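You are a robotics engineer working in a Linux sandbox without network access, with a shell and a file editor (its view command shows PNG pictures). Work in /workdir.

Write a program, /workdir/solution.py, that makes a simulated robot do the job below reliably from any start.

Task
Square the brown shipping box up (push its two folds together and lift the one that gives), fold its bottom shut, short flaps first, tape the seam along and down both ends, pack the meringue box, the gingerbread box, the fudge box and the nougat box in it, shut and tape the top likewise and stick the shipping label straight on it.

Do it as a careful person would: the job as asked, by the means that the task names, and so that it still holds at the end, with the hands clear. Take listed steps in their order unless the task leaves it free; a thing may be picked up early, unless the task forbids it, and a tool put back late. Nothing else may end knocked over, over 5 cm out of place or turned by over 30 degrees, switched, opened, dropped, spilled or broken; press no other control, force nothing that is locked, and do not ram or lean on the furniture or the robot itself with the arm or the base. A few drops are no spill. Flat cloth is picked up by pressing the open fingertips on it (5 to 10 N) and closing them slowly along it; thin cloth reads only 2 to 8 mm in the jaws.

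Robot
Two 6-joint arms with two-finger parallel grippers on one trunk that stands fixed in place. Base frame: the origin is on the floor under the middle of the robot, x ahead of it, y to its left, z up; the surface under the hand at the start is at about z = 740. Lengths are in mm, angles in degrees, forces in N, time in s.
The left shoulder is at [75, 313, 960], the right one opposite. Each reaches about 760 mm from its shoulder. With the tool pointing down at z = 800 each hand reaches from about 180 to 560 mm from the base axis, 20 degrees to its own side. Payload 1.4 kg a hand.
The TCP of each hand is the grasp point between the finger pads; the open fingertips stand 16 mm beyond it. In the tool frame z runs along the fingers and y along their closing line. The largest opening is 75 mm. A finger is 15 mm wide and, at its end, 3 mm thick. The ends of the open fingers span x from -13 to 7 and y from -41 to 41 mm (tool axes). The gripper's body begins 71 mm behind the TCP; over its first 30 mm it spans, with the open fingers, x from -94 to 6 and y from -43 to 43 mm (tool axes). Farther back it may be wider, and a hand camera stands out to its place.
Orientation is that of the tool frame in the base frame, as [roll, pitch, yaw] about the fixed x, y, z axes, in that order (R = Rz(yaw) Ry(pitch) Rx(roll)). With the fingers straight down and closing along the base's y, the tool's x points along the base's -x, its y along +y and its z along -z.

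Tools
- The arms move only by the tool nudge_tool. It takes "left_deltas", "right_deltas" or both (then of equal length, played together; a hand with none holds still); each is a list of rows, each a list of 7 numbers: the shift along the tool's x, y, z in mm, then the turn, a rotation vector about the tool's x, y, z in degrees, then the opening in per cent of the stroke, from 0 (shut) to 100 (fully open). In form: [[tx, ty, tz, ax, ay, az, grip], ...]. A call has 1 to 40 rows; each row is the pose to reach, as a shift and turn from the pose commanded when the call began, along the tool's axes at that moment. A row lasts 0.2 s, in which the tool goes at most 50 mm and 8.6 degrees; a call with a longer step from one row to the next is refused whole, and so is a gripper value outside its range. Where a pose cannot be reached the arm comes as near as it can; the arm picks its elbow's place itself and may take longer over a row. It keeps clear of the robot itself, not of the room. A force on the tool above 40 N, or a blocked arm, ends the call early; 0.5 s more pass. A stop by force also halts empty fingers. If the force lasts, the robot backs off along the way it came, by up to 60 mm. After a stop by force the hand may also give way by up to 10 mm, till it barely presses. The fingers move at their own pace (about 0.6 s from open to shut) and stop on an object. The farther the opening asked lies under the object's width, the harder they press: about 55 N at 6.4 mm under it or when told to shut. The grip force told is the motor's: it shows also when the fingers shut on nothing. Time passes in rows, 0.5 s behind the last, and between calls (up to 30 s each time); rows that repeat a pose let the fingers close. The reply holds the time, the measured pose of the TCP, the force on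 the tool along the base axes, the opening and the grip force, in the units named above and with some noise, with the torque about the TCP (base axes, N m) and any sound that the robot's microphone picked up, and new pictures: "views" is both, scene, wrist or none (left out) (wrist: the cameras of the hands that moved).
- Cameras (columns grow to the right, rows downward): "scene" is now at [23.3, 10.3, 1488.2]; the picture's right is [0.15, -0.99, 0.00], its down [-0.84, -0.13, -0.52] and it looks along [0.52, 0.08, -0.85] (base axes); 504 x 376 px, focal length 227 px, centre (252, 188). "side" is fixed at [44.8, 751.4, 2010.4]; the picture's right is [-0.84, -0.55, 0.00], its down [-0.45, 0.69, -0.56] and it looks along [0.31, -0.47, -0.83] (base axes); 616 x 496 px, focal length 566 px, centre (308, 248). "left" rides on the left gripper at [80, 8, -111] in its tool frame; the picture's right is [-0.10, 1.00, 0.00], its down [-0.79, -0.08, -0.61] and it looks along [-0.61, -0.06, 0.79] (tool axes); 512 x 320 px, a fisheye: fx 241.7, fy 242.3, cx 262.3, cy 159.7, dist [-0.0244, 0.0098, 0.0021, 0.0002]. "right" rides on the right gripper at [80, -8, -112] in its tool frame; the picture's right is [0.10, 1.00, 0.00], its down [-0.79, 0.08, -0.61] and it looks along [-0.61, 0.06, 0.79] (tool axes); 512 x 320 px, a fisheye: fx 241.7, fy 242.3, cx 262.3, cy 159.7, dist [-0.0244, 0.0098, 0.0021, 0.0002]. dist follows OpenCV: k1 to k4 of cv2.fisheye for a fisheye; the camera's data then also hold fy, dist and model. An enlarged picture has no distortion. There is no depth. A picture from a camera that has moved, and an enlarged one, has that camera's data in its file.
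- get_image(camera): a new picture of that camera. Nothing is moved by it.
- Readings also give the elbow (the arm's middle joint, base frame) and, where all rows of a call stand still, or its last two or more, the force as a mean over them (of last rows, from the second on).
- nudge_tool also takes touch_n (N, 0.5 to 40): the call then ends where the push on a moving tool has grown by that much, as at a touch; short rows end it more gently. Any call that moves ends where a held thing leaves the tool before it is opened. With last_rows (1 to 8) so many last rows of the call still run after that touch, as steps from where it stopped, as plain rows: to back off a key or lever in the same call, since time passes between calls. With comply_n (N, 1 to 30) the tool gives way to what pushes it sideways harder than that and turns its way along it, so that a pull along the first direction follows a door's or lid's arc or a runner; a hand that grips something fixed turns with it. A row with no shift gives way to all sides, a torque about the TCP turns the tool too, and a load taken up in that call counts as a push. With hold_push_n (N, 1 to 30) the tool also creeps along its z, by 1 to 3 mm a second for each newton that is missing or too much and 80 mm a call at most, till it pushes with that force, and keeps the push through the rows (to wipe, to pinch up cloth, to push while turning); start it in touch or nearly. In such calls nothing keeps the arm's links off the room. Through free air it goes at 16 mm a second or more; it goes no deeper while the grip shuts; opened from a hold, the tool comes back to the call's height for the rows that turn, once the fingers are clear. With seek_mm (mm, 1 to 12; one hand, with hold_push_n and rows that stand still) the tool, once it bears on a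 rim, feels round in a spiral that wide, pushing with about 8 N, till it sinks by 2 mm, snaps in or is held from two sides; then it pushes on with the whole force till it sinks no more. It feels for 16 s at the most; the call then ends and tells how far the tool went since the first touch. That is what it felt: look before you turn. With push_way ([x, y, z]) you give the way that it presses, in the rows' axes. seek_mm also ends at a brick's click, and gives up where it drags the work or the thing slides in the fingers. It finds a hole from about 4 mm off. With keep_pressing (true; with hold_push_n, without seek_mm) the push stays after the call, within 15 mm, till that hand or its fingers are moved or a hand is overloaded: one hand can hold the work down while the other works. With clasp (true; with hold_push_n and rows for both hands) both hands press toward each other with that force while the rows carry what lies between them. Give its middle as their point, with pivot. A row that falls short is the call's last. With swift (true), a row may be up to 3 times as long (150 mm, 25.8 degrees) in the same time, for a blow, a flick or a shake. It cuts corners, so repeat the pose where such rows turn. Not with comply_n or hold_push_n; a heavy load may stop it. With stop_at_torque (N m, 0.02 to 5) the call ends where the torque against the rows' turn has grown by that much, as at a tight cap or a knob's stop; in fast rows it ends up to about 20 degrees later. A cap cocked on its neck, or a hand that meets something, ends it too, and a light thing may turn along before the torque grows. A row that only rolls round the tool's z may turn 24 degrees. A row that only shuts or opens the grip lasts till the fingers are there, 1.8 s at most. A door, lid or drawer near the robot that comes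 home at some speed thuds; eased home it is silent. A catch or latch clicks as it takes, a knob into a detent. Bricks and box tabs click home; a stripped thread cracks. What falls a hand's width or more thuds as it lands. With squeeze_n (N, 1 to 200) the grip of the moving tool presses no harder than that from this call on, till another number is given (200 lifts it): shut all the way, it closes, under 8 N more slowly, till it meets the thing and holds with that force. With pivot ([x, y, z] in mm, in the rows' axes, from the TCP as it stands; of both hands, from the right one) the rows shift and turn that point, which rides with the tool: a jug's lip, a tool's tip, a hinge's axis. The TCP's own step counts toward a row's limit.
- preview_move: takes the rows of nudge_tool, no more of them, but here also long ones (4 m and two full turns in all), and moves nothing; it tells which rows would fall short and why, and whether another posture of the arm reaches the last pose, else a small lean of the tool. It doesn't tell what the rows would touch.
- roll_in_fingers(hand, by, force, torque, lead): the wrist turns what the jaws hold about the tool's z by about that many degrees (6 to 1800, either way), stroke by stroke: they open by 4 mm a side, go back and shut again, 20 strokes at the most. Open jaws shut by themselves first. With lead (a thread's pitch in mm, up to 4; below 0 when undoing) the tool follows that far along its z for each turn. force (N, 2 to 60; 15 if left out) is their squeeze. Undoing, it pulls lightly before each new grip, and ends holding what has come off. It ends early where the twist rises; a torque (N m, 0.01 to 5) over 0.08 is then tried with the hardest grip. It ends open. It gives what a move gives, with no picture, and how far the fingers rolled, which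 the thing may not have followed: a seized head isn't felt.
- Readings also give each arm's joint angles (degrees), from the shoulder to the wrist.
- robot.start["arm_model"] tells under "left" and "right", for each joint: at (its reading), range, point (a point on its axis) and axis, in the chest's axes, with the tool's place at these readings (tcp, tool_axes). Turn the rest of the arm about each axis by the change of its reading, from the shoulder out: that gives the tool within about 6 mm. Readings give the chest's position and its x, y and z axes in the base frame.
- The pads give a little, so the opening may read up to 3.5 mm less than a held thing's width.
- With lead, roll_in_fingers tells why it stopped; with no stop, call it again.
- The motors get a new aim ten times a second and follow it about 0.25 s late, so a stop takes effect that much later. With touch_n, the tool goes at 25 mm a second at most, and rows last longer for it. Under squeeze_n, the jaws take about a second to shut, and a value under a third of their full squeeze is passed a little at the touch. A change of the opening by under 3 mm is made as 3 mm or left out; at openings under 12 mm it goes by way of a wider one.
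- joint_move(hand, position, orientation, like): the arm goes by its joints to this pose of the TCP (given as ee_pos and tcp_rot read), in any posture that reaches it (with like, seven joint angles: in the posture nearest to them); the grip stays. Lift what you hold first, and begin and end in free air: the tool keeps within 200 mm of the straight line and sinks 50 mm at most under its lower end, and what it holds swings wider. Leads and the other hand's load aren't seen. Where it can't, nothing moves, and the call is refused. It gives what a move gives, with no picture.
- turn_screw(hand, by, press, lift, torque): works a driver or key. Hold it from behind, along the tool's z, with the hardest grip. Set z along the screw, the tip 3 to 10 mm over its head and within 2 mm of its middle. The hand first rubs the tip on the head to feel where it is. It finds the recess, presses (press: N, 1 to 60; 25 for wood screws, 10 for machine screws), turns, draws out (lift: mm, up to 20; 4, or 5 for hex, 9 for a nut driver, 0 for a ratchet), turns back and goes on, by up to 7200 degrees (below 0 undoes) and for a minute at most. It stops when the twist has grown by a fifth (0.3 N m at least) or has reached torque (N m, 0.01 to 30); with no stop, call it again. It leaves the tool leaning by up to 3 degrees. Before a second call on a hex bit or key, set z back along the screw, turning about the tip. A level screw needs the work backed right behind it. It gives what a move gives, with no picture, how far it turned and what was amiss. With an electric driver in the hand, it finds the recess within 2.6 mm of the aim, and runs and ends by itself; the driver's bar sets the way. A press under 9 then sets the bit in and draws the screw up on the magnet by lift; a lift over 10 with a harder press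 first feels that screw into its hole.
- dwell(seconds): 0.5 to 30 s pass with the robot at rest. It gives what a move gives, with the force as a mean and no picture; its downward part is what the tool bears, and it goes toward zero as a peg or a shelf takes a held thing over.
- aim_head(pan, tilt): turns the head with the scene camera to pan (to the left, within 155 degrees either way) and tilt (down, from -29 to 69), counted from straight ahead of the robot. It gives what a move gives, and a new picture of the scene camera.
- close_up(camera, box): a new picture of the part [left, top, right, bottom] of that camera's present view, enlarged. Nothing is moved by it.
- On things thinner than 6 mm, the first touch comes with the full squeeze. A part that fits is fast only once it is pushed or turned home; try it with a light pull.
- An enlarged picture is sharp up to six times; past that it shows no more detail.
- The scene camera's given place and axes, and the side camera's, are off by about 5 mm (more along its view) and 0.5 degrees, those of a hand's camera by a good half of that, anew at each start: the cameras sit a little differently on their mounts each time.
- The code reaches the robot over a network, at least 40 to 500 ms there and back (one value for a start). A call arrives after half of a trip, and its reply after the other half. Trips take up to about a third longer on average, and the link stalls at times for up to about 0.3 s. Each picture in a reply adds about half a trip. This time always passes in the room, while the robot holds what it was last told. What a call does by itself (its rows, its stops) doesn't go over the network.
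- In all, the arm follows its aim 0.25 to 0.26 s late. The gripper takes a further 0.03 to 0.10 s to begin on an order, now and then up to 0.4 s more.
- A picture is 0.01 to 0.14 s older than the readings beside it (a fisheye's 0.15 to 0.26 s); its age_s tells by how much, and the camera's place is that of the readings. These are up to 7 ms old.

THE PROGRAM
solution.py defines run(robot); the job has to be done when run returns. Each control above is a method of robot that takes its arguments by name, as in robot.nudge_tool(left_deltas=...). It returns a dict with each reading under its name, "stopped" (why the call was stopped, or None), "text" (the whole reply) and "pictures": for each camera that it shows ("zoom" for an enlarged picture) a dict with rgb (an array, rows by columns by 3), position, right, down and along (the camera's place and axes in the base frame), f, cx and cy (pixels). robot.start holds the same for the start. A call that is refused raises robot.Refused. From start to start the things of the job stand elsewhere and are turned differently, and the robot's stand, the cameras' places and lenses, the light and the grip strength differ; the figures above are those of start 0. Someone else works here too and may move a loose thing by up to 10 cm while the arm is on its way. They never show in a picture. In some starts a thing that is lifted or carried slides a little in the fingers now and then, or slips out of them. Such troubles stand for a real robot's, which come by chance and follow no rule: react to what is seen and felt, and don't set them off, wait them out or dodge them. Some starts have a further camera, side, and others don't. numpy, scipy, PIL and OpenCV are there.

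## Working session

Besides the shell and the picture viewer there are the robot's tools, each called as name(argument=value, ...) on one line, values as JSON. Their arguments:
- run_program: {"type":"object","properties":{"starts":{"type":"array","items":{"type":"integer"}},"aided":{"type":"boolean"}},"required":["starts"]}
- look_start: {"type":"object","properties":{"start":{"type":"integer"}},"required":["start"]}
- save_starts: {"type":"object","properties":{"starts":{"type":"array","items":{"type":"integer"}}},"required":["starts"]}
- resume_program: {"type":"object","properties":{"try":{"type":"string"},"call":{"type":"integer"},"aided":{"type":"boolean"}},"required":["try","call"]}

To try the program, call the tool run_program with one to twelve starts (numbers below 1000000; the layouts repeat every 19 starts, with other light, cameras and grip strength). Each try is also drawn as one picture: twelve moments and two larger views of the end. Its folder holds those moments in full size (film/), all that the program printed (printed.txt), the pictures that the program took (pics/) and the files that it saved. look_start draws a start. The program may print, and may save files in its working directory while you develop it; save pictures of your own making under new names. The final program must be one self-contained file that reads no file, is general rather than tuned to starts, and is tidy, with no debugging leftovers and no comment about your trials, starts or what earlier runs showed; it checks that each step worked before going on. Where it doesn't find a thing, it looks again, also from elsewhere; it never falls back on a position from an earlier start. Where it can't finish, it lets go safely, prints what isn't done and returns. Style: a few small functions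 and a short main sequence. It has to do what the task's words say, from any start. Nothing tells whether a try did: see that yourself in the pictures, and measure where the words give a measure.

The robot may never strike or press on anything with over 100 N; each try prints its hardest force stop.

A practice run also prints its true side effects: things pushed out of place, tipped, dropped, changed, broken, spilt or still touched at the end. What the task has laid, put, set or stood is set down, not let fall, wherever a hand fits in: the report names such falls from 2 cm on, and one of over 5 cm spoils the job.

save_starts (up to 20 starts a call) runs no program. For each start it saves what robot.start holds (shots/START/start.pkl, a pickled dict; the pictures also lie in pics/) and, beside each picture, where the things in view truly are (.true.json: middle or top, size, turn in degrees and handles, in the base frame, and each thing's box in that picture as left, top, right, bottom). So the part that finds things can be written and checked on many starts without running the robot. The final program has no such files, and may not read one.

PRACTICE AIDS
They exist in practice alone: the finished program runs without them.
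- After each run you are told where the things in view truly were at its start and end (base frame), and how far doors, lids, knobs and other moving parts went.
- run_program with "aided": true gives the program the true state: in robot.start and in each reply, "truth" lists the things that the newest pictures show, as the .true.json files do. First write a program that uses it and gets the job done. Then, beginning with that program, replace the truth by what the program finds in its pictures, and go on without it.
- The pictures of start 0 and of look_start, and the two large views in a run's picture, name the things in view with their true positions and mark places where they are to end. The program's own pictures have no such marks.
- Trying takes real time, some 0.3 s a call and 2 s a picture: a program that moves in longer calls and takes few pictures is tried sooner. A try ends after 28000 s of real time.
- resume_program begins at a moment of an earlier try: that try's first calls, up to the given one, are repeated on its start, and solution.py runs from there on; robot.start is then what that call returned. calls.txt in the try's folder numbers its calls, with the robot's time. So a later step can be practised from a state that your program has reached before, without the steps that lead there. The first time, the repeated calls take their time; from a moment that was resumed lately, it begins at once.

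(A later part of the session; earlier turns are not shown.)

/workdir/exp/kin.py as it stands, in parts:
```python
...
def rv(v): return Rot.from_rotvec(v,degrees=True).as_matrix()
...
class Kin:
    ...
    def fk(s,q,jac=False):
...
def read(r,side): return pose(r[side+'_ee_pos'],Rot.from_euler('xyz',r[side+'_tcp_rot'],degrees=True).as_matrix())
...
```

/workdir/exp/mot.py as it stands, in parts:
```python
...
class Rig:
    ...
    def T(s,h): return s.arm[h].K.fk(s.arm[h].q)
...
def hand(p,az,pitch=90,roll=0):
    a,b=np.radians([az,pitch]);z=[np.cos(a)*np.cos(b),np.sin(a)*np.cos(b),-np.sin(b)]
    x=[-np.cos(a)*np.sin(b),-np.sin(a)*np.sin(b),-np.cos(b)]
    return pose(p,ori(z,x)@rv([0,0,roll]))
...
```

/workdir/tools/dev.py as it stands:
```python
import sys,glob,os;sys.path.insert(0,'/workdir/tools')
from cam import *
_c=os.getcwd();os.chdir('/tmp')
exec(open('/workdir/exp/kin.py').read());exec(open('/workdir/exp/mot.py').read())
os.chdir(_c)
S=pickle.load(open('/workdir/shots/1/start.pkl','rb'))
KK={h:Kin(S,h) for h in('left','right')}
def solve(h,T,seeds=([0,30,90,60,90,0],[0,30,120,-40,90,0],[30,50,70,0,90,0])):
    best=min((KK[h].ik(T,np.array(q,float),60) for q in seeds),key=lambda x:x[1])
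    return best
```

run_program(starts=[1,20], aided=true)

```text
start 1: the program ran to its end; ended at 515 s after 189 calls; force stops 0; side effects: order fudge is still touched; picture: runs/014_start1/film.png
truly, at the start (base frame, mm): meringue box middle [409.0, 337.0, 761.0], turned -169.0 degrees; brown shipping box inside top [433.0, 180.0, 823.0], turned -90.0 degrees; gingerbread box middle [401.0, 509.0, 757.0], turned -46.0 degrees; fudge box middle [491.0, -370.0, 755.0], turned 93.0 degrees; nougat box middle [379.0, -408.0, 754.0], turned 130.0 degrees; shipping label middle [583.0, 400.0, 815.0], turned -90.0 degrees; short toadstool stem middle [448.0, -570.0, 777.0], turned -90.0 degrees; tall toadstool stem middle [498.0, -620.0, 788.0], turned -90.0 degrees; chocolate fir middle [548.0, -570.0, 795.0], turned -90.0 degrees; red tape gun middle [486.0, -204.0, 769.0], turned -2.0 degrees; short toadstool stem middle [448.0, -670.0, 777.0], turned -90.0 degrees; chocolate fir middle [548.0, -620.0, 795.0], turned -90.0 degrees; cake pillar middle [598.0, -570.0, 801.0], turned -90.0 degrees; drying block middle [523.0, -645.0, 754.0], turned -90.0 degrees; chocolate fir middle [548.0, -670.0, 795.0], turned -90.0 degrees; cake pillar middle [598.0, -620.0, 801.0], turned -90.0 degrees
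truly, at the end (base frame, mm): meringue box middle [409.0, 337.0, 761.0], turned -169.0 degrees; brown shipping box inside top [433.0, 180.0, 823.0], turned -90.0 degrees; gingerbread box middle [401.0, 509.0, 757.0], turned -46.0 degrees; fudge box middle [483.0, 64.0, 980.0], turned -44.0 degrees; nougat box middle [379.0, -408.0, 754.0], turned 130.0 degrees; shipping label middle [583.0, 400.0, 815.0], turned -90.0 degrees; brown shipping box back wall middle [478.0, 20.0, 751.0], turned to 178.0 degrees (shut 90.0, open 0.0); brown shipping box back top flap middle [569.0, 20.0, 751.0], turned to 0.0 degrees (shut 90.0, open 0.0); brown shipping box back bottom flap middle [387.0, 20.0, 751.0], turned to 0.0 degrees (shut 90.0, open 0.0); brown shipping box left wall middle [478.0, 210.0, 748.0], turned to 2.0 degrees (shut 90.0, open 0.0); brown shipping box front top flap middle [569.0, 180.0, 742.0], turned to 0.0 degrees (shut 90.0, open 0.0); brown shipping box front bottom flap middle [387.0, 180.0, 742.0], turned to 0.0 degrees (shut 90.0, open 0.0); brown shipping box left top flap middle [566.0, 210.0, 748.0], turned to 0.0 degrees (shut 90.0, open 0.0); brown shipping box left bottom flap middle [391.0, 210.0, 748.0], turned to 0.0 degrees (shut 90.0, open 0.0); red tape gun middle [486.0, -204.0, 769.0], turned -2.0 degrees; packing leaflet middle [857.0, 80.0, 873.0], turned -90.0 degrees
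truly, parts that move: brown shipping box right bottom flap turns from 90 (shut) to 0 (open) degrees: -0 at the start, -0 to -0 on the way, -0 at the end; brown shipping box back bottom flap turns from 90 (shut) to 0 (open) degrees: 0 at the start, 0 to 0 on the way, 0 at the end; brown shipping box right wall turns from 90 (shut) to 0 (open) degrees: 2 at the start, 2 to 2 on the way, 2 at the end; brown shipping box back wall turns from 90 (shut) to 0 (open) degrees: 178 at the start, 178 to 178 on the way, 178 at the end; brown shipping box right top flap turns from 90 (shut) to 0 (open) degrees: -0 at the start, -0 to -0 on the way, -0 at the end; brown shipping box back top flap turns from 90 (shut) to 0 (open) degrees: 0 at the start, 0 to 0 on the way, 0 at the end; brown shipping box front bottom flap turns from 90 (shut) to 0 (open) degrees: 0 at the start, 0 to 0 on the way, 0 at the end; brown shipping box left bottom flap turns from 90 (shut) to 0 (open) degrees: 0 at the start, 0 to 0 on the way, 0 at the end

start 20: the program ran to its end; ended at 520 s after 189 calls; force stops 0; side effects: order fudge is still touched; picture: runs/014_start20/film.png
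truly, at the start (base frame, mm): brown shipping box middle [478.0, 180.0, 742.0], turned -90.0 degrees; meringue box middle [409.0, 337.0, 761.0], turned -169.0 degrees; brown shipping box inside top [433.0, 180.0, 823.0], turned -90.0 degrees; gingerbread box middle [401.0, 509.0, 757.0], turned -46.0 degrees; fudge box middle [491.0, -370.0, 755.0], turned 93.0 degrees; nougat box middle [379.0, -408.0, 754.0], turned 131.0 degrees; shipping label middle [583.0, 400.0, 815.0], turned -90.0 degrees; short toadstool stem middle [448.0, -570.0, 777.0], turned -90.0 degrees; tall toadstool stem middle [498.0, -620.0, 788.0], turned -90.0 degrees; chocolate fir middle [548.0, -570.0, 795.0], turned -90.0 degrees; red tape gun middle [487.0, -203.0, 769.0], turned -2.0 degrees; short toadstool stem middle [448.0, -670.0, 777.0], turned -90.0 degrees; chocolate fir middle [548.0, -620.0, 795.0], turned -90.0 degrees; cake pillar middle [598.0, -570.0, 801.0], turned -90.0 degrees; drying block middle [523.0, -645.0, 754.0], turned -90.0 degrees; chocolate fir middle [548.0, -670.0, 795.0], turned -90.0 degrees
truly, at the end (base frame, mm): brown shipping box middle [478.0, 180.0, 742.0], turned -90.0 degrees; meringue box middle [409.0, 337.0, 761.0], turned -169.0 degrees; brown shipping box inside top [433.0, 180.0, 823.0], turned -90.0 degrees; gingerbread box middle [401.0, 509.0, 757.0], turned -46.0 degrees; fudge box middle [480.0, 69.0, 981.0], turned -44.0 degrees; nougat box middle [379.0, -408.0, 754.0], turned 131.0 degrees; shipping label middle [583.0, 400.0, 815.0], turned -90.0 degrees; brown shipping box back wall middle [478.0, 20.0, 751.0], turned to 178.0 degrees (shut 90.0, open 0.0); brown shipping box back top flap middle [569.0, 20.0, 751.0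], turned to 0.0 degrees (shut 90.0, open 0.0); brown shipping box back bottom flap middle [387.0, 20.0, 751.0], turned to 0.0 degrees (shut 90.0, open 0.0); brown shipping box left wall middle [478.0, 210.0, 748.0], turned to 2.0 degrees (shut 90.0, open 0.0); brown shipping box front top flap middle [569.0, 180.0, 742.0], turned to 0.0 degrees (shut 90.0, open 0.0); brown shipping box front bottom flap middle [387.0, 180.0, 742.0], turned to 0.0 degrees (shut 90.0, open 0.0); brown shipping box left top flap middle [565.0, 210.0, 748.0], turned to 0.0 degrees (shut 90.0, open 0.0); brown shipping box left bottom flap middle [391.0, 210.0, 748.0], turned to 0.0 degrees (shut 90.0, open 0.0); red tape gun middle [487.0, -203.0, 769.0], turned -2.0 degrees
truly, parts that move: brown shipping box right bottom flap turns from 90 (shut) to 0 (open) degrees: -0 at the start, -0 to -0 on the way, -0 at the end; brown shipping box back bottom flap turns from 90 (shut) to 0 (open) degrees: 0 at the start, 0 to 0 on the way, 0 at the end; brown shipping box right wall turns from 90 (shut) to 0 (open) degrees: 2 at the start, 2 to 2 on the way, 2 at the end; brown shipping box back wall turns from 90 (shut) to 0 (open) degrees: 178 at the start, 178 to 178 on the way, 178 at the end; brown shipping box back top flap turns from 90 (shut) to 0 (open) degrees: 0 at the start, 0 to 0 on the way, 0 at the end; brown shipping box front bottom flap turns from 90 (shut) to 0 (open) degrees: 0 at the start, 0 to 0 on the way, 0 at the end; brown shipping box left bottom flap turns from 90 (shut) to 0 (open) degrees: 0 at the start, 0 to 0 on the way, 0 at the end; brown shipping box left wall turns from 90 (shut) to 0 (open) degrees: 2 at the start, 2 to 2 on the way, 2 at the end
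```

```bash
cd /workdir; python3 tools/fit.py
```

```text
--
 rms [3.06 5.3  7.03 0.61 0.77] off [ 0.05 -1.41  1.42 -2.19 -1.95 -0.  ] tool [3.26 1.93 7.89]
c rms [3.18 5.31 5.93 0.57 0.76] off [-0.2  -4.38  3.27 -3.15 -2.68 -0.01] tool [ 3.32  1.17 12.62] c [-0.    0.16 -0.01 -0.36  4.43  3.58]
cb rms [3.12 5.29 5.92 0.54 0.75] off [-0.16 -3.65  3.   -3.2  -2.61  0.  ] tool [ 3.69  1.25 11.82] c [-0.    0.15 -0.07 -0.61  2.96  0.26] b [ 0.   -0.38  0.32  0.42  0.15  4.2 ]
cbd rms [3.   5.14 6.05 0.55 0.77] off [-0.17 -3.11  2.25 -3.14 -2.68  0.01] tool [ 3.67  1.19 10.85] c [ 0.    0.1   0.06 -0.69  2.07  0.26] b [ 0.   -0.33  0.25  0.34  0.49  3.83] d [-0.03  0.21 -0.05  0.12  0.34 -0.06]
--
 rms [3.53 5.92 7.93 1.12 1.29] off [-0.12 -1.48  1.49 -2.27 -2.21  0.01] tool [11.64  2.63 14.33]
c rms [3.51 5.92 7.33 1.06 1.24] off [-0.15 -5.31  3.51 -3.54 -2.41  0.01] tool [11.78  1.74 20.78] c [ 0.    0.22  0.02 -0.12  5.41  6.03]
cb rms [3.45 5.84 7.36 1.02 1.23] off [-0.14 -4.54  3.4  -3.44 -2.36  0.  ] tool [12.24  1.7  20.48] c [-0.    0.2  -0.08 -0.21  5.96  0.26] b [ 0.   -0.46  0.36  0.13 -0.36  5.51]
cbd rms [3.32 5.75 7.31 1.01 1.25] off [-0.17 -3.87  2.78 -3.34 -2.49  0.  ] tool [12.16  1.78 18.98] c [ 0.    0.15  0.02 -0.35  5.82  0.28] b [ 0.   -0.4   0.3   0.05 -0.23  5.61] d [-0.07  0.1  -0.13  0.02  0.26 -0.14]
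[ 0.    2.92  4.5  -0.42 -0.4  -0.04] [ 0.   12.92  6.58  1.57  0.45  0.04]
```

```bash
cd /workdir; cat >> tools/fit.py <<'E'
import matplotlib;matplotlib.use('Agg');import matplotlib.pyplot as plt
E
python3 -c "import matplotlib" ; python3 - <<'E'
src=open('/workdir/tools/fit.py').read()
exec(src[:src.index('def res')])
for K,Q,G,P,C,YT in sets:
    Ts=np.array([K.fk(q) for q in Q]);E=P-Ts[:,:3,3]
    print('raw',E.mean(0),E.std(0))
    # features: joint offsets times {1, own angle, sin, cos, gravity, sign}
    def cols(f,js=range(6)):
        o=[]
        for j in js: o.append(np.array([(lambda T,Jm,_:Jm[:3,j]+np.cross(Jm[3:,j],T[:3,:3]@[3,2,10])*np.pi/180)(*K.fk(q,True))*f(i,j) for i,q in enumerate(Q)]).ravel())
        return o
    base=cols(lambda i,j:1)+[Ts[:,:3,k].ravel() for k in range(3)]
    def fit(name,extra):
        A=np.array(base+extra).T;x=np.linalg.solve(A.T@A+0.3*np.eye(A.shape[1]),A.T@E.ravel());r=(A@x-E.ravel()).reshape(-1,3);print(name,r.std(0),x[9:]);return r
    r=fit('base',[])
    tr=[np.tile(np.eye(3)[k],len(Q)) for k in range(3)]
    fit('trans',tr)
    fit('lin',cols(lambda i,j:Q[i,j]/50))
    fit('grav',cols(lambda i,j:G[i,j]))
    fit('dir',cols(lambda i,j:C[i,j]))
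    fit('time',[(Ts[:,:3,k]*np.linspace(0,1,len(Q))[:,None]).ravel() for k in range(3)])
    link=[]
    for j in range(1,5):
        Rs=[]
        for q in Q:
            R=np.eye(3)
            for k in range(j+1): R=R@rv(K.ax[k]*(q[k]-K.q0[k]))
            Rs.append(R)
        link+=[np.array(Rs)[:,:,k].ravel() for k in range(3)]
    r=fit('links',link)
E
```

```text
raw [-0.98  7.38 -2.39] [4.01 5.71 9.03]
base [2.77 5.14 6.69] []
trans [2.44 3.44 5.35] [-15.81  -4.51  -1.86]
lin [2.93 3.66 5.49] [ 1.72  1.24 -0.69 -0.81 -0.7   0.32]
grav [3.02 5.18 5.74] [ 0.    0.22 -0.22 -0.07  4.57  0.57]
dir [2.73 5.13 6.44] [ 0.04  0.19 -0.09  0.26  0.3   0.09]
time [1.81 3.76 4.83] [12.37  2.99 16.21]
links [2.58 4.97 5.92] [-1.16 -1.59 -3.28 -8.    0.67  0.2  -1.08 -1.62 -3.96  0.65  3.57 -2.9 ]
raw [-0.84  7.   -8.67] [ 6.18  8.48 10.32]
base [3.38 5.53 7.73] []
trans [2.89 4.17 6.64] [-15.23  -5.28  -1.39]
lin [3.27 4.43 6.78] [ 1.61  1.02 -0.83 -0.79 -0.83  0.46]
grav [3.39 5.54 7.02] [ 0.    0.21 -0.1  -0.23  5.04  0.66]
dir [3.32 5.56 7.4 ] [ 0.06  0.23 -0.15  0.17  0.25  0.05]
time [2.3  3.66 5.22] [16.42  3.55 18.57]
links [3.02 5.33 7.05] [-1.22 -1.64 -4.09 -8.37  0.72 -0.82 -2.06 -1.36 -3.83 -1.41  0.72 -5.54]Traceback (most recent call last):
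  File "<string>", line 1, in <module>
    import matplotlib
ModuleNotFoundError: No module named 'matplotlib'
```

```bash
cd /workdir; python3 - <<'E'
src=open('/workdir/tools/fit.py').read()
exec(src[:src.index('def res')])
for K,Q,G,P,C,YT in sets:
    Ts=np.array([K.fk(q) for q in Q]);E=P-Ts[:,:3,3]
    def cols(f,js=range(6)):
        o=[]
        for j in js: o.append(np.array([(lambda T,Jm,_:Jm[:3,j]+np.cross(Jm[3:,j],T[:3,:3]@[3,2,10])*np.pi/180)(*K.fk(q,True))*f(i,j) for i,q in enumerate(Q)]).ravel())
        return o
    tt=np.linspace(0,1,len(Q))[:,None]
    base=cols(lambda i,j:1,range(5))+[Ts[:,:3,k].ravel() for k in range(3)]+[(Ts[:,:3,k]*tt).ravel() for k in (0,2)]+[(Ts[:,:3,k]*tt**2).ravel() for k in (0,2)]
    def fit(name,extra):
        A=np.array(base+extra).T;x=np.linalg.solve(A.T@A+0.1*np.eye(A.shape[1]),A.T@E.ravel());r=(A@x-E.ravel()).reshape(-1,3);print(name,r.std(0),x[:8],x[12:]);return r
    r=fit('base',[])
    tr=[np.tile(np.eye(3)[k],len(Q)) for k in range(3)]
    gr=cols(lambda i,j:G[i,j],range(1,5));sg=cols(lambda i,j:np.tanh(G[i,j]/0.05),range(3,5))
    fit('trans',tr)
    fit('grav',gr)
    fit('grav+sg',gr+sg)
    fit('grav+tr',gr+tr)
    fit('grav+tr+sg',gr+tr+sg)
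    fit('grav+dir',gr+cols(lambda i,j:C[i,j],range(5)))
    fit('grav+lin',gr+cols(lambda i,j:Q[i,j]/50,range(5)))
    rot=[np.cross(np.eye(3)[k],Ts[:,:3,3]-[60,-300,920]).ravel()*np.pi/180 for k in(0,1)]
    fit('grav+rot',gr+rot)
    r=fit('grav+rot+tr+sg',gr+rot+tr+sg)
E
```

```text
base [1.76 3.76 4.85] [ 0.04 -1.18  1.58 -2.5  -1.91 -2.27  1.93 -0.04] []
trans [1.32 1.58 2.07] [-0.59 -0.06 -0.17 -3.65 -2.13 -2.36  1.3   6.39] [-16.78  -3.2    0.38]
grav [2.16 3.92 2.65] [ 0.01 -4.96  4.74 -3.31 -2.11 -2.24  1.38  3.47] [ 0.26 -0.27 -0.21  4.25]
grav+sg [2.19 3.89 2.58] [ 0.02 -4.71  4.67 -3.51 -2.09 -2.34  1.35  2.86] [ 0.24 -0.27 -0.63  3.48  0.57  0.07]
grav+tr [1.27 1.54 2.  ] [-0.54 -1.05  0.38 -3.69 -2.08 -2.39  1.36  5.65] [  0.06  -0.05  -0.    -0.15 -15.52  -2.9   -1.75]
grav+tr+sg [1.26 1.49 2.  ] [-0.53 -0.98  0.41 -3.82 -2.06 -2.48  1.35  5.58] [  0.06  -0.05  -0.13  -1.26 -15.51  -2.88  -1.57   0.22   0.25]
grav+dir [2.24 3.69 2.72] [-0.01 -4.75  4.66 -3.35 -2.22 -2.37  1.32  3.15] [ 0.24 -0.27 -0.2   4.56  0.06  0.02 -0.02  0.08  0.38]
grav+lin [1.8  1.95 2.32] [-0.89 -1.84  5.54 -4.88 -5.64 -2.14  1.6   1.98] [-0.16 -0.31  0.57  3.    1.47  2.19 -0.31  0.85  1.9 ]
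grav+rot [1.93 3.41 2.6 ] [-0.02 -0.69  4.34 -3.88 -2.08 -1.64  1.38  6.34] [ 0.23 -0.25  0.25  4.76  1.61 -3.73]
grav+rot+tr+sg [1.27 1.48 1.9 ] [-0.5  -0.74  0.53 -3.87 -1.95 -2.34  1.39  5.48] [  0.05  -0.06  -0.22  -1.38  -0.13  -0.38 -15.21  -3.02  -2.26   0.25   0.24]
base [1.99 3.65 4.81] [-0.05 -1.16  1.55 -2.53 -2.01 -1.5   2.38  0.41] []
trans [1.41 1.58 1.92] [-0.67  0.03 -0.09 -3.76 -2.22 -1.59  1.78  6.99] [-16.69  -3.25   1.44]
grav [2.19 3.81 2.46] [-0.08 -5.18  4.47 -3.41 -2.21 -1.42  1.77  4.17] [ 0.27 -0.21 -0.23  4.51]
grav+sg [2.21 3.79 2.43] [-0.08 -4.99  4.38 -3.51 -2.22 -1.41  1.76  3.71] [ 0.26 -0.2  -0.51  4.92  0.37 -0.18]
grav+tr [1.41 1.5  1.74] [-0.63 -1.34  0.29 -4.06 -2.23 -1.51  1.75  7.86] [  0.08   0.03   0.25   1.12 -15.4   -2.96   0.76]
grav+tr+sg [1.41 1.5  1.74] [-0.63 -1.34  0.29 -4.08 -2.22 -1.52  1.75  7.86] [  0.08   0.03   0.24   1.02 -15.4   -2.96   0.78   0.02   0.02]
grav+dir [2.27 3.61 2.47] [-0.1  -4.94  4.41 -3.41 -2.3  -1.55  1.79  4.03] [ 0.25 -0.2  -0.24  4.87  0.07  0.01 -0.09 -0.    0.38]
grav+lin [1.81 1.99 2.23] [-0.91 -2.98  6.07 -4.96 -7.11 -1.33  1.98  2.76] [ 0.01 -0.37  0.62  5.47  1.37  1.13 -0.36  0.78  2.68]
grav+rot [1.99 3.23 2.48] [-0.12 -0.99  4.02 -3.95 -2.23 -0.88  1.77  7.03] [ 0.25 -0.18  0.24  4.99  1.68 -3.63]
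grav+rot+tr+sg [1.41 1.46 1.75] [-0.61 -1.11  0.38 -4.11 -2.17 -1.43  1.77  7.83] [  0.08   0.02   0.2    1.    -0.01  -0.32 -15.1   -2.97   0.35   0.03   0.01]
```

```bash
cd /workdir
python3 - <<'E'
exec(open('/workdir/tools/dev.py').read())
C=np.array([22,0,1487.]);K=KK['right'];rng=np.random.default_rng(1)
def boxpts(lo,hi): return np.array([[x,y,z] for x in(lo[0],hi[0]) for y in(lo[1],hi[1]) for z in(lo[2],hi[2])],float)
def hits(o,d,lo,hi):
    t0=(np.array(lo)-o)/d;t1=(np.array(hi)-o)/d;return max(np.minimum(t0,t1).max(),0)<np.maximum(t0,t1).min()
OCC=[([-100,-50,-115],[10,50,-72]),([-85,-40,-260],[0,40,-110]),([-100,36,-100],[10,72,-30]),([-100,-72,-100],[10,-36,-30]),([-20,-18,-140],[112,8,-105])]
def seg(a,b,p,d):
    return min(np.linalg.norm(np.cross(a+(b-a)*s-p,d)) for s in np.linspace(0,1,12))
cands=[]
while len(cands)<400:
    par=(round(rng.uniform(330,540),-1),round(rng.uniform(-260,60),-1),round(rng.uniform(850,1040),-1),round(rng.uniform(-20,80),-1),round(rng.uniform(10,100),-1),round(rng.uniform(-90,90),-1))
    T=hand(par[:3],*par[3:]);q,e=solve('right',T,[[10,30,100,20,90,0]])
    if e>0.5 or (q<K.lim[:,0]+8).any() or (q>K.lim[:,1]-8).any() or not 30<q[4]<150 or (T@[95,0,-130,1])[2]<880: continue
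    o=T[:3,:3].T@(C-T[:3,3]);ok=True;P=K.fk(q,True)[2]
    for p in ([0,39,16],[0,-39,16],[-8,39,-12],[-8,-39,-12]):
        d=o-p;d/=np.linalg.norm(d)
        if any(hits(np.array(p,float),d,np.array(lo)-6,np.array(hi)+6) for lo,hi in OCC): ok=False
    if abs(o[2])/np.linalg.norm(o)>0.8 or abs(o[1])/np.linalg.norm(o)>0.7: ok=False
    for p in ([0,39,16],[0,-39,16],[95,-9,-128]):
        w=(T@np.r_[p,1])[:3];d=(C-w)/np.linalg.norm(C-w)
        if seg(P[2],P[3],w,d)<75 or seg(P[3],P[5],w,d)<75: ok=False
        gp=w-d*(w[2]-740)/d[2]
        if p[0]==0 and not(380<gp[0]<720 and -330<gp[1]<100): ok=False
    if not ok: continue
    T,Jm,_=K.fk(q,True);rows=[]
    for p in ([0,39,16],[0,-39,16],[95,-9,-128]):
        w=(T@np.r_[p,1])[:3];d=(C-w)/np.linalg.norm(C-w);B=np.linalg.svd(d[None])[2][1:]
        rows.append(B@np.c_[Jm[:3]+np.cross(Jm[3:].T,w-T[:3,3]).T*np.pi/180,np.eye(3)]*(0.5 if p[0] else 1))
    cands.append((par,q,np.vstack(rows)))
H0=np.diag([1/4]*6+[1/225]*3);sel=list(range(8))
for it in range(4):
    for k in range(8):
        H=H0+sum(cands[i][2].T@cands[i][2] for j,i in enumerate(sel) if j!=k)
        sel[k]=int(np.argmax([np.linalg.slogdet(H+c[2].T@c[2])[1] if i not in sel[:k]+sel[k+1:] else -1e9 for i,c in enumerate(cands)]))
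H=H0+sum(cands[i][2].T@cands[i][2] for i in sel);print(np.sqrt(np.diag(np.linalg.inv(H))))
for i in sorted(sel,key=lambda i:cands[i][1][5]): print([int(x) for x in cands[i][0]],cands[i][1])
E
```

```text
Still running in the background as job /tmp/bash_jobs.1000/74716285a82c (pid 2029).
```

```bash
cat /tmp/bash_jobs.1000/74716285a82c/stdout 2>/dev/null | tail -20; ls /tmp/bash_jobs.1000/74716285a82c/; kill -- -$(cat /tmp/bash_jobs.1000/74716285a82c/pid) 2>/dev/null; cd /workdir; ls; ls exp tools runs
```

```text
pid
stderr
stdout
waiter
exp
pics
runs
shots
solution.py
src
start0
tools
view
exp:
e1.py
e2.py
e3.py
e4.py
e5.py
kin.py
mot.py

runs:
002_start1
003_start1
004_start1
005_start1
006_start1
007_start1
008_start1
009_start1
010_start1
011_start1
012_start1
013_start1
013_start20
013_start39
014_start1
014_start20

tools:
cam.py
dev.py
fit.py
mont.py
ov.py
sheet.py
```

```bash
cd /workdir; cat exp/kin.py exp/mot.py; cat tools/dev.py tools/cam.py tools/mont.py
```

```text
import numpy as np, cv2, pickle
from scipy.spatial.transform import Rotation as Rot
np.set_printoptions(precision=1,suppress=True,linewidth=200)
J=[0,1,3,4,5,6]
def rpy(R): return Rot.from_matrix(R).as_euler('xyz',degrees=True).tolist()
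def rv(v): return Rot.from_rotvec(v,degrees=True).as_matrix()
def vec(R): return Rot.from_matrix(R).as_rotvec(degrees=True)
def ori(z,x):
    z=np.array(z,float);z/=np.linalg.norm(z);x=np.array(x,float);x-=z*(x@z);x/=np.linalg.norm(x)
    return np.c_[x,np.cross(z,x),z]
def pose(p,R):
    T=np.eye(4);T[:3,:3]=R;T[:3,3]=p;return T
class Kin:
    def __init__(s,start,side):
        m=start['arm_model'][side]; c=np.array(start['chest position'])
        s.q0=np.array(m['at'])[J]; s.lim=np.array(m['range'])[J]
        s.pt=np.array(m['point'])[J]+c; s.ax=np.array(m['axis'])[J]; s.ax/=np.linalg.norm(s.ax,axis=1)[:,None]
        s.T0=pose(np.array(m['tcp'])+c,Rot.from_matrix(np.array(m['tool_axes']).T).as_matrix())
    def fk(s,q,jac=False):
        T=np.eye(4);P=[];A=[]
        for p,a,d in zip(s.pt,s.ax,q-s.q0):
            P.append(T[:3,:3]@p+T[:3,3]);A.append(T[:3,:3]@a)
            R=cv2.Rodrigues(a*np.radians(d))[0];T=T@pose(p-R@p,R)
        T=T@s.T0
        if not jac: return T
        A=np.array(A);P=np.array(P)
        return T,np.vstack([np.cross(A,T[:3,3]-P).T*np.pi/180,A.T]),P
    def ik(s,T,q,n=30):
        q=np.array(q,float);W=np.array([1,1,1,3,3,3.])
        for i in range(n):
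            F,Jm,_=s.fk(q,True)
            e=np.r_[T[:3,3]-F[:3,3],np.degrees(cv2.Rodrigues(T[:3,:3]@F[:3,:3].T)[0][:,0])]*W
            if np.abs(e).max()<0.02: break
            Jm=Jm*W[:,None]
            d=np.linalg.solve(Jm.T@Jm+0.01*np.eye(6),Jm.T@e)
            q=np.clip(q+d*min(1,25/np.abs(d).max()),s.lim[:,0],s.lim[:,1])
        return q,np.abs(e).max()
def read(r,side): return pose(r[side+'_ee_pos'],Rot.from_euler('xyz',r[side+'_tcp_rot'],degrees=True).as_matrix())
def joints(r,side): return np.array(r[side+'_joint angles'])[J]
LOG=open('log.txt','w')
def log(*a): print(*a,file=LOG,flush=True)
LAG=np.array([0.4,1.1,1.0,1.0,1.1,1.1])
DOWN=ori([0,0,-1],[-1,0,0])
def between(A,B,t):
    return pose(A[:3,3]+(B[:3,3]-A[:3,3])*t,rv(vec(B[:3,:3]@A[:3,:3].T)*t)@A[:3,:3])
class Arm:
    def __init__(s,start,side):
        s.side=side;s.K=Kin(start,side);s.q=joints(start,side);s.cmd=s.q.copy();s.des=s.q.copy();s.c=np.zeros(6);s.bias=np.zeros(6);s.grip=100;s.F=np.zeros(3);s.at=np.array([0,0,16.]);s.load=None
    def Jp(s,q,at):
        T,Jm,_=s.K.fk(q,True);return (Jm[:3]*180/np.pi+np.cross(Jm[3:].T,T[:3,:3]@at).T)/1000
    def off(s,q):
        tau=s.Jp(q,s.at).T@s.F
        if s.load is not None: tau=tau+s.Jp(q,s.load[1]).T@[0,0,s.load[0]]
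        return np.degrees(tau/KP)
KP=np.array([80,80,80,12,12,12.])
class Rig:
    def __init__(s,robot):
        s.r=robot;s.last=robot.start;s.data=[];s.cams=robot.start['pictures']
        s.arm={h:Arm(robot.start,h) for h in('left','right')}
    def note(s,r):
        if 'left_ee_pos' in r:
            s.last=r
            for h,a in s.arm.items(): a.q=joints(r,h)
            s.data.append({h:(a.q.copy(),a.cmd.copy(),r[h+'_force'],r[h+'_wrist_torque']) for h,a in s.arm.items()})
        return r
    def T(s,h): return s.arm[h].K.fk(s.arm[h].q)
    def D(s,h): return s.arm[h].K.fk(s.arm[h].des)
    def play(s,qs,grips={},**k):
        old=qs;qs={h:[] for h in old};prev={h:s.arm[h].cmd for h in old}
        for i in range(len(next(iter(old.values())))):
            Ds=[np.linalg.inv(s.arm[h].K.fk(prev[h]))@s.arm[h].K.fk(old[h][i]) for h in old]
            m=int(max(max(np.linalg.norm(D[:3,3])/47,np.linalg.norm(vec(D[:3,:3]))/8) for D in Ds))+1
            for h in old:
                qs[h]+=[prev[h]+(old[h][i]-prev[h])*(t+1)/m for t in range(m)];prev[h]=old[h][i]
        n=max(len(v) for v in qs.values());r=None
        for i in range(0,n,40):
            args={}
            for h,Q in qs.items():
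                a=s.arm[h];Ti=np.linalg.inv(a.K.fk(a.cmd));rows=[]
                a.grip=grips.get(h,a.grip)
                for q in Q[i:i+40]:
                    D=Ti@a.K.fk(q);rows.append([*map(float,D[:3,3]),*map(float,vec(D[:3,:3])),a.grip]);a.cmd=q
                args[h+'_deltas']=rows
            r=s.note(s.r.nudge_tool(**args,**k))
            if r['stopped']: log('STOP',r['stopped']);break
        return r
    def move(s,paths,v=30,w=6,grips={},force={},n0=1,**k):
        paths={h:[s.D(h)]+(list(P) if isinstance(P,list) else [P]) for h,P in paths.items()}
        m=max(len(P) for P in paths.values());qs={h:[] for h in paths}
        for i in range(1,m):
            n=max(int(np.ceil(max(np.linalg.norm(P[i][:3,3]-P[i-1][:3,3])/v,np.linalg.norm(vec(P[i][:3,:3]@P[i-1][:3,:3].T))/w,1e-3))) for P in paths.values())
            n=max(n,n0)
            for h,P in paths.items():
                a=s.arm[h];F0=a.F;F1=np.array(force.get(h,F0),float)
                if F1.ndim>1: F1=F1[i-1]
                for t in range(1,n+1):
                    q,e=a.K.ik(between(P[i-1],P[i],t/n),a.des)
                    if e>2: log('UNREACH',h,i,t,round(e),q)
                    a.c=np.clip(a.c+2*(q-a.des),-LAG,LAG);a.des=q
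                    a.F=F0+(F1-F0)*t/n
                    qs[h].append(np.clip(q+a.c+a.bias+a.off(q),a.K.lim[:,0],a.K.lim[:,1]))
        return s.play(qs,grips,**k)
    def settle(s,hs,tol=1.5,n=4):
        for i in range(n):
            qs={}
            for h in hs:
                a=s.arm[h];e=a.des-a.q;T=s.T(h);D=s.D(h)
                if np.linalg.norm(T[:3,3]-D[:3,3])<tol and np.abs(e).max()<0.7: continue
                c=np.where(np.abs(e)>0.15,LAG*np.sign(e),a.c)
                same=c*a.c>0
                q=a.cmd+np.where(np.abs(e)>0.15,e+np.where(same,0,0.8*(c-a.c)),0);a.c=c
                a.bias=q-a.des-a.c-a.off(a.des)
                qs[h]=[np.clip(q,a.K.lim[:,0],a.K.lim[:,1])]
            if not qs: break
            s.play(qs)
        for h in hs: log('settled',h,i,s.T(h)[:3,3]-s.D(h)[:3,3],s.arm[h].q-s.arm[h].des,'bias',s.arm[h].bias)
    def grip(s,grips,n=3,**k): return s.play({h:[s.arm[h].cmd]*n for h in grips},grips,**k)
    def sync(s,h,T=None):
        a=s.arm[h];T=s.T(h) if T is None else T
        s.note(s.r.joint_move(hand=h,position=T[:3,3].tolist(),orientation=rpy(T[:3,:3])))
        a.cmd=a.K.ik(T,a.q)[0];a.des=a.cmd.copy();a.c*=0;a.bias*=0
    def zoom(s,cam,P,w):
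        p=s.cams[cam];d=np.array(P,float)-p['position']
        u=np.array([p['cx'],p['cy']])+p['f']*np.array([d@p['right'],d@p['down']])/(d@p['along'])
        H,W=p['rgb'].shape[:2];w=int(w*p['f']/(d@p['along']));h=int(w*H/W);w=min(w,W//2);h=min(h,H//2)
        u=np.clip(u,[w,h],[W-w,H-h]).astype(int)
        return s.r.close_up(camera=cam,box=[int(u[0]-w),int(u[1]-h),int(u[0]+w),int(u[1]+h)])
def hand(p,az,pitch=90,roll=0):
    a,b=np.radians([az,pitch]);z=[np.cos(a)*np.cos(b),np.sin(a)*np.cos(b),-np.sin(b)]
    x=[-np.cos(a)*np.sin(b),-np.sin(a)*np.sin(b),-np.cos(b)]
    return pose(p,ori(z,x)@rv([0,0,roll]))
def things(r): return {t['name'].replace('brown shipping box','').strip():t for t in r.get('truth',[])}
def lean(p,az,tilt,pitch=90):
    T=hand(p,az,pitch);a=np.radians(az)
    T[:3,:3]=rv(np.array([np.cos(a),np.sin(a),0])*tilt)@T[:3,:3];T[:3,3]-=16*T[:3,2];return T
def tip(T): return T[:3,3]+16*T[:3,2]
def show(g,tag,cam='side'):
    r=g.r.get_image(camera=cam);t=things(r)
    log(tag,'|',' '.join(f"{''.join(w[0] for w in k.split())}={v['now']:.1f}" for k,v in sorted(t.items()) if 'now' in v and abs(v['now'])>0.6),'| in',t.get('inside',{}).get('top'),t.get('inside',{}).get('yaw'),'| F',g.last['left_force'],g.last['right_force'],'tips',tip(g.T('left')),tip(g.T('right')))
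    return t
def save(g,**k):
    pickle.dump(({h:{n:v for n,v in vars(a).items() if n!='K'} for h,a in g.arm.items()},k),open('state.pkl','wb'));pickle.dump(g.data,open('data.pkl','wb'))
def resume(robot,run):
    st=pickle.load(open(f'/workdir/shots/{run.split("start")[1]}/start.pkl','rb'));now=robot.start
    class R: start=st
    g=Rig(R);g.r=robot;A,k=pickle.load(open(f'/workdir/runs/{run}/state.pkl','rb'))
    for h in A: vars(g.arm[h]).update(A[h])
    g.note(now)
    return g,k
import sys,glob,os;sys.path.insert(0,'/workdir/tools')
from cam import *
_c=os.getcwd();os.chdir('/tmp')
exec(open('/workdir/exp/kin.py').read());exec(open('/workdir/exp/mot.py').read())
os.chdir(_c)
S=pickle.load(open('/workdir/shots/1/start.pkl','rb'))
KK={h:Kin(S,h) for h in('left','right')}
def solve(h,T,seeds=([0,30,90,60,90,0],[0,30,120,-40,90,0],[30,50,70,0,90,0])):
    best=min((KK[h].ik(T,np.array(q,float),60) for q in seeds),key=lambda x:x[1])
    return best
import json,cv2,numpy as np
def load(f):
    p=json.load(open(f[:-4]+'.json'))
    p={k:(np.array(v) if isinstance(v,list) else v) for k,v in p.items()}
    p['rgb']=cv2.imread(f)[:,:,::-1].copy()
    return p
def proj(p,P):
    d=(np.asarray(P,float)-p['position'])@np.array([p['right'],p['down'],p['along']]).T
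    if p.get('model')=='fisheye':
        r=np.hypot(d[...,0],d[...,1])+1e-9;t=np.arctan2(r,d[...,2]);k=p['dist']
        t=t*(1+k[0]*t**2+k[1]*t**4+k[2]*t**6+k[3]*t**8)
        return np.stack([p['cx']+p['f']*t*d[...,0]/r,p['cy']+p['fy']*t*d[...,1]/r],-1)
    return np.stack([p['cx']+p['f']*d[...,0]/d[...,2],p['cy']+p['f']*d[...,1]/d[...,2]],-1)
def ray(p,u,v):
    d=p['right']*(u-p['cx'])/p['f']+p['down']*(v-p['cy'])/p['f']+p['along']
    return d/np.linalg.norm(d)
def hit(p,u,v,z):
    d=ray(p,u,v);return p['position']+d*(z-p['position'][2])/d[2]
def rect(p,x0,x1,y0,y1,z,s=2,grid=20):
    X,Y=np.meshgrid(np.arange(x1,x0,-1/s),np.arange(y1,y0,-1/s),indexing='ij')
    uv=proj(p,np.stack([X,Y,X*0+z],-1)).astype(np.float32)
    im=cv2.remap(p['rgb'],uv[...,0],uv[...,1],cv2.INTER_CUBIC)[:,:,::-1].copy()
    if grid:
        for x in range(int(np.ceil(x0/grid)*grid),int(x1),grid):
            r=int((x1-x)*s);im[min(r,im.shape[0]-1),::4]=(255,255,0);cv2.putText(im,str(x),(0,r),0,0.35,(255,255,0))
        for y in range(int(np.ceil(y0/grid)*grid),int(y1),grid):
            c=int((y1-y)*s);im[::4,min(c,im.shape[1]-1)]=(255,255,0);cv2.putText(im,str(y),(c,10),0,0.35,(255,255,0))
    return im
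import sys,cv2,numpy as np
# usage: mont.py out cols height files...
out,cols,h=sys.argv[1],int(sys.argv[2]),int(sys.argv[3])
ims=[]
for f in sys.argv[4:]:
    im=cv2.imread(f)
    s=h/im.shape[0]
    im=cv2.resize(im,None,fx=s,fy=s,interpolation=cv2.INTER_AREA if s<1 else cv2.INTER_CUBIC)[:h]
    cv2.putText(im,f.split('/')[-1][:-4],(3,14),0,0.5,(0,255,255),1)
    ims.append(im)
rows=[np.hstack(ims[i:i+cols]) for i in range(0,len(ims),cols)]
W=max(r.shape[1] for r in rows)
cv2.imwrite(out,np.vstack([np.pad(r,((0,0),(0,W-r.shape[1]),(0,0))) for r in rows]))
```

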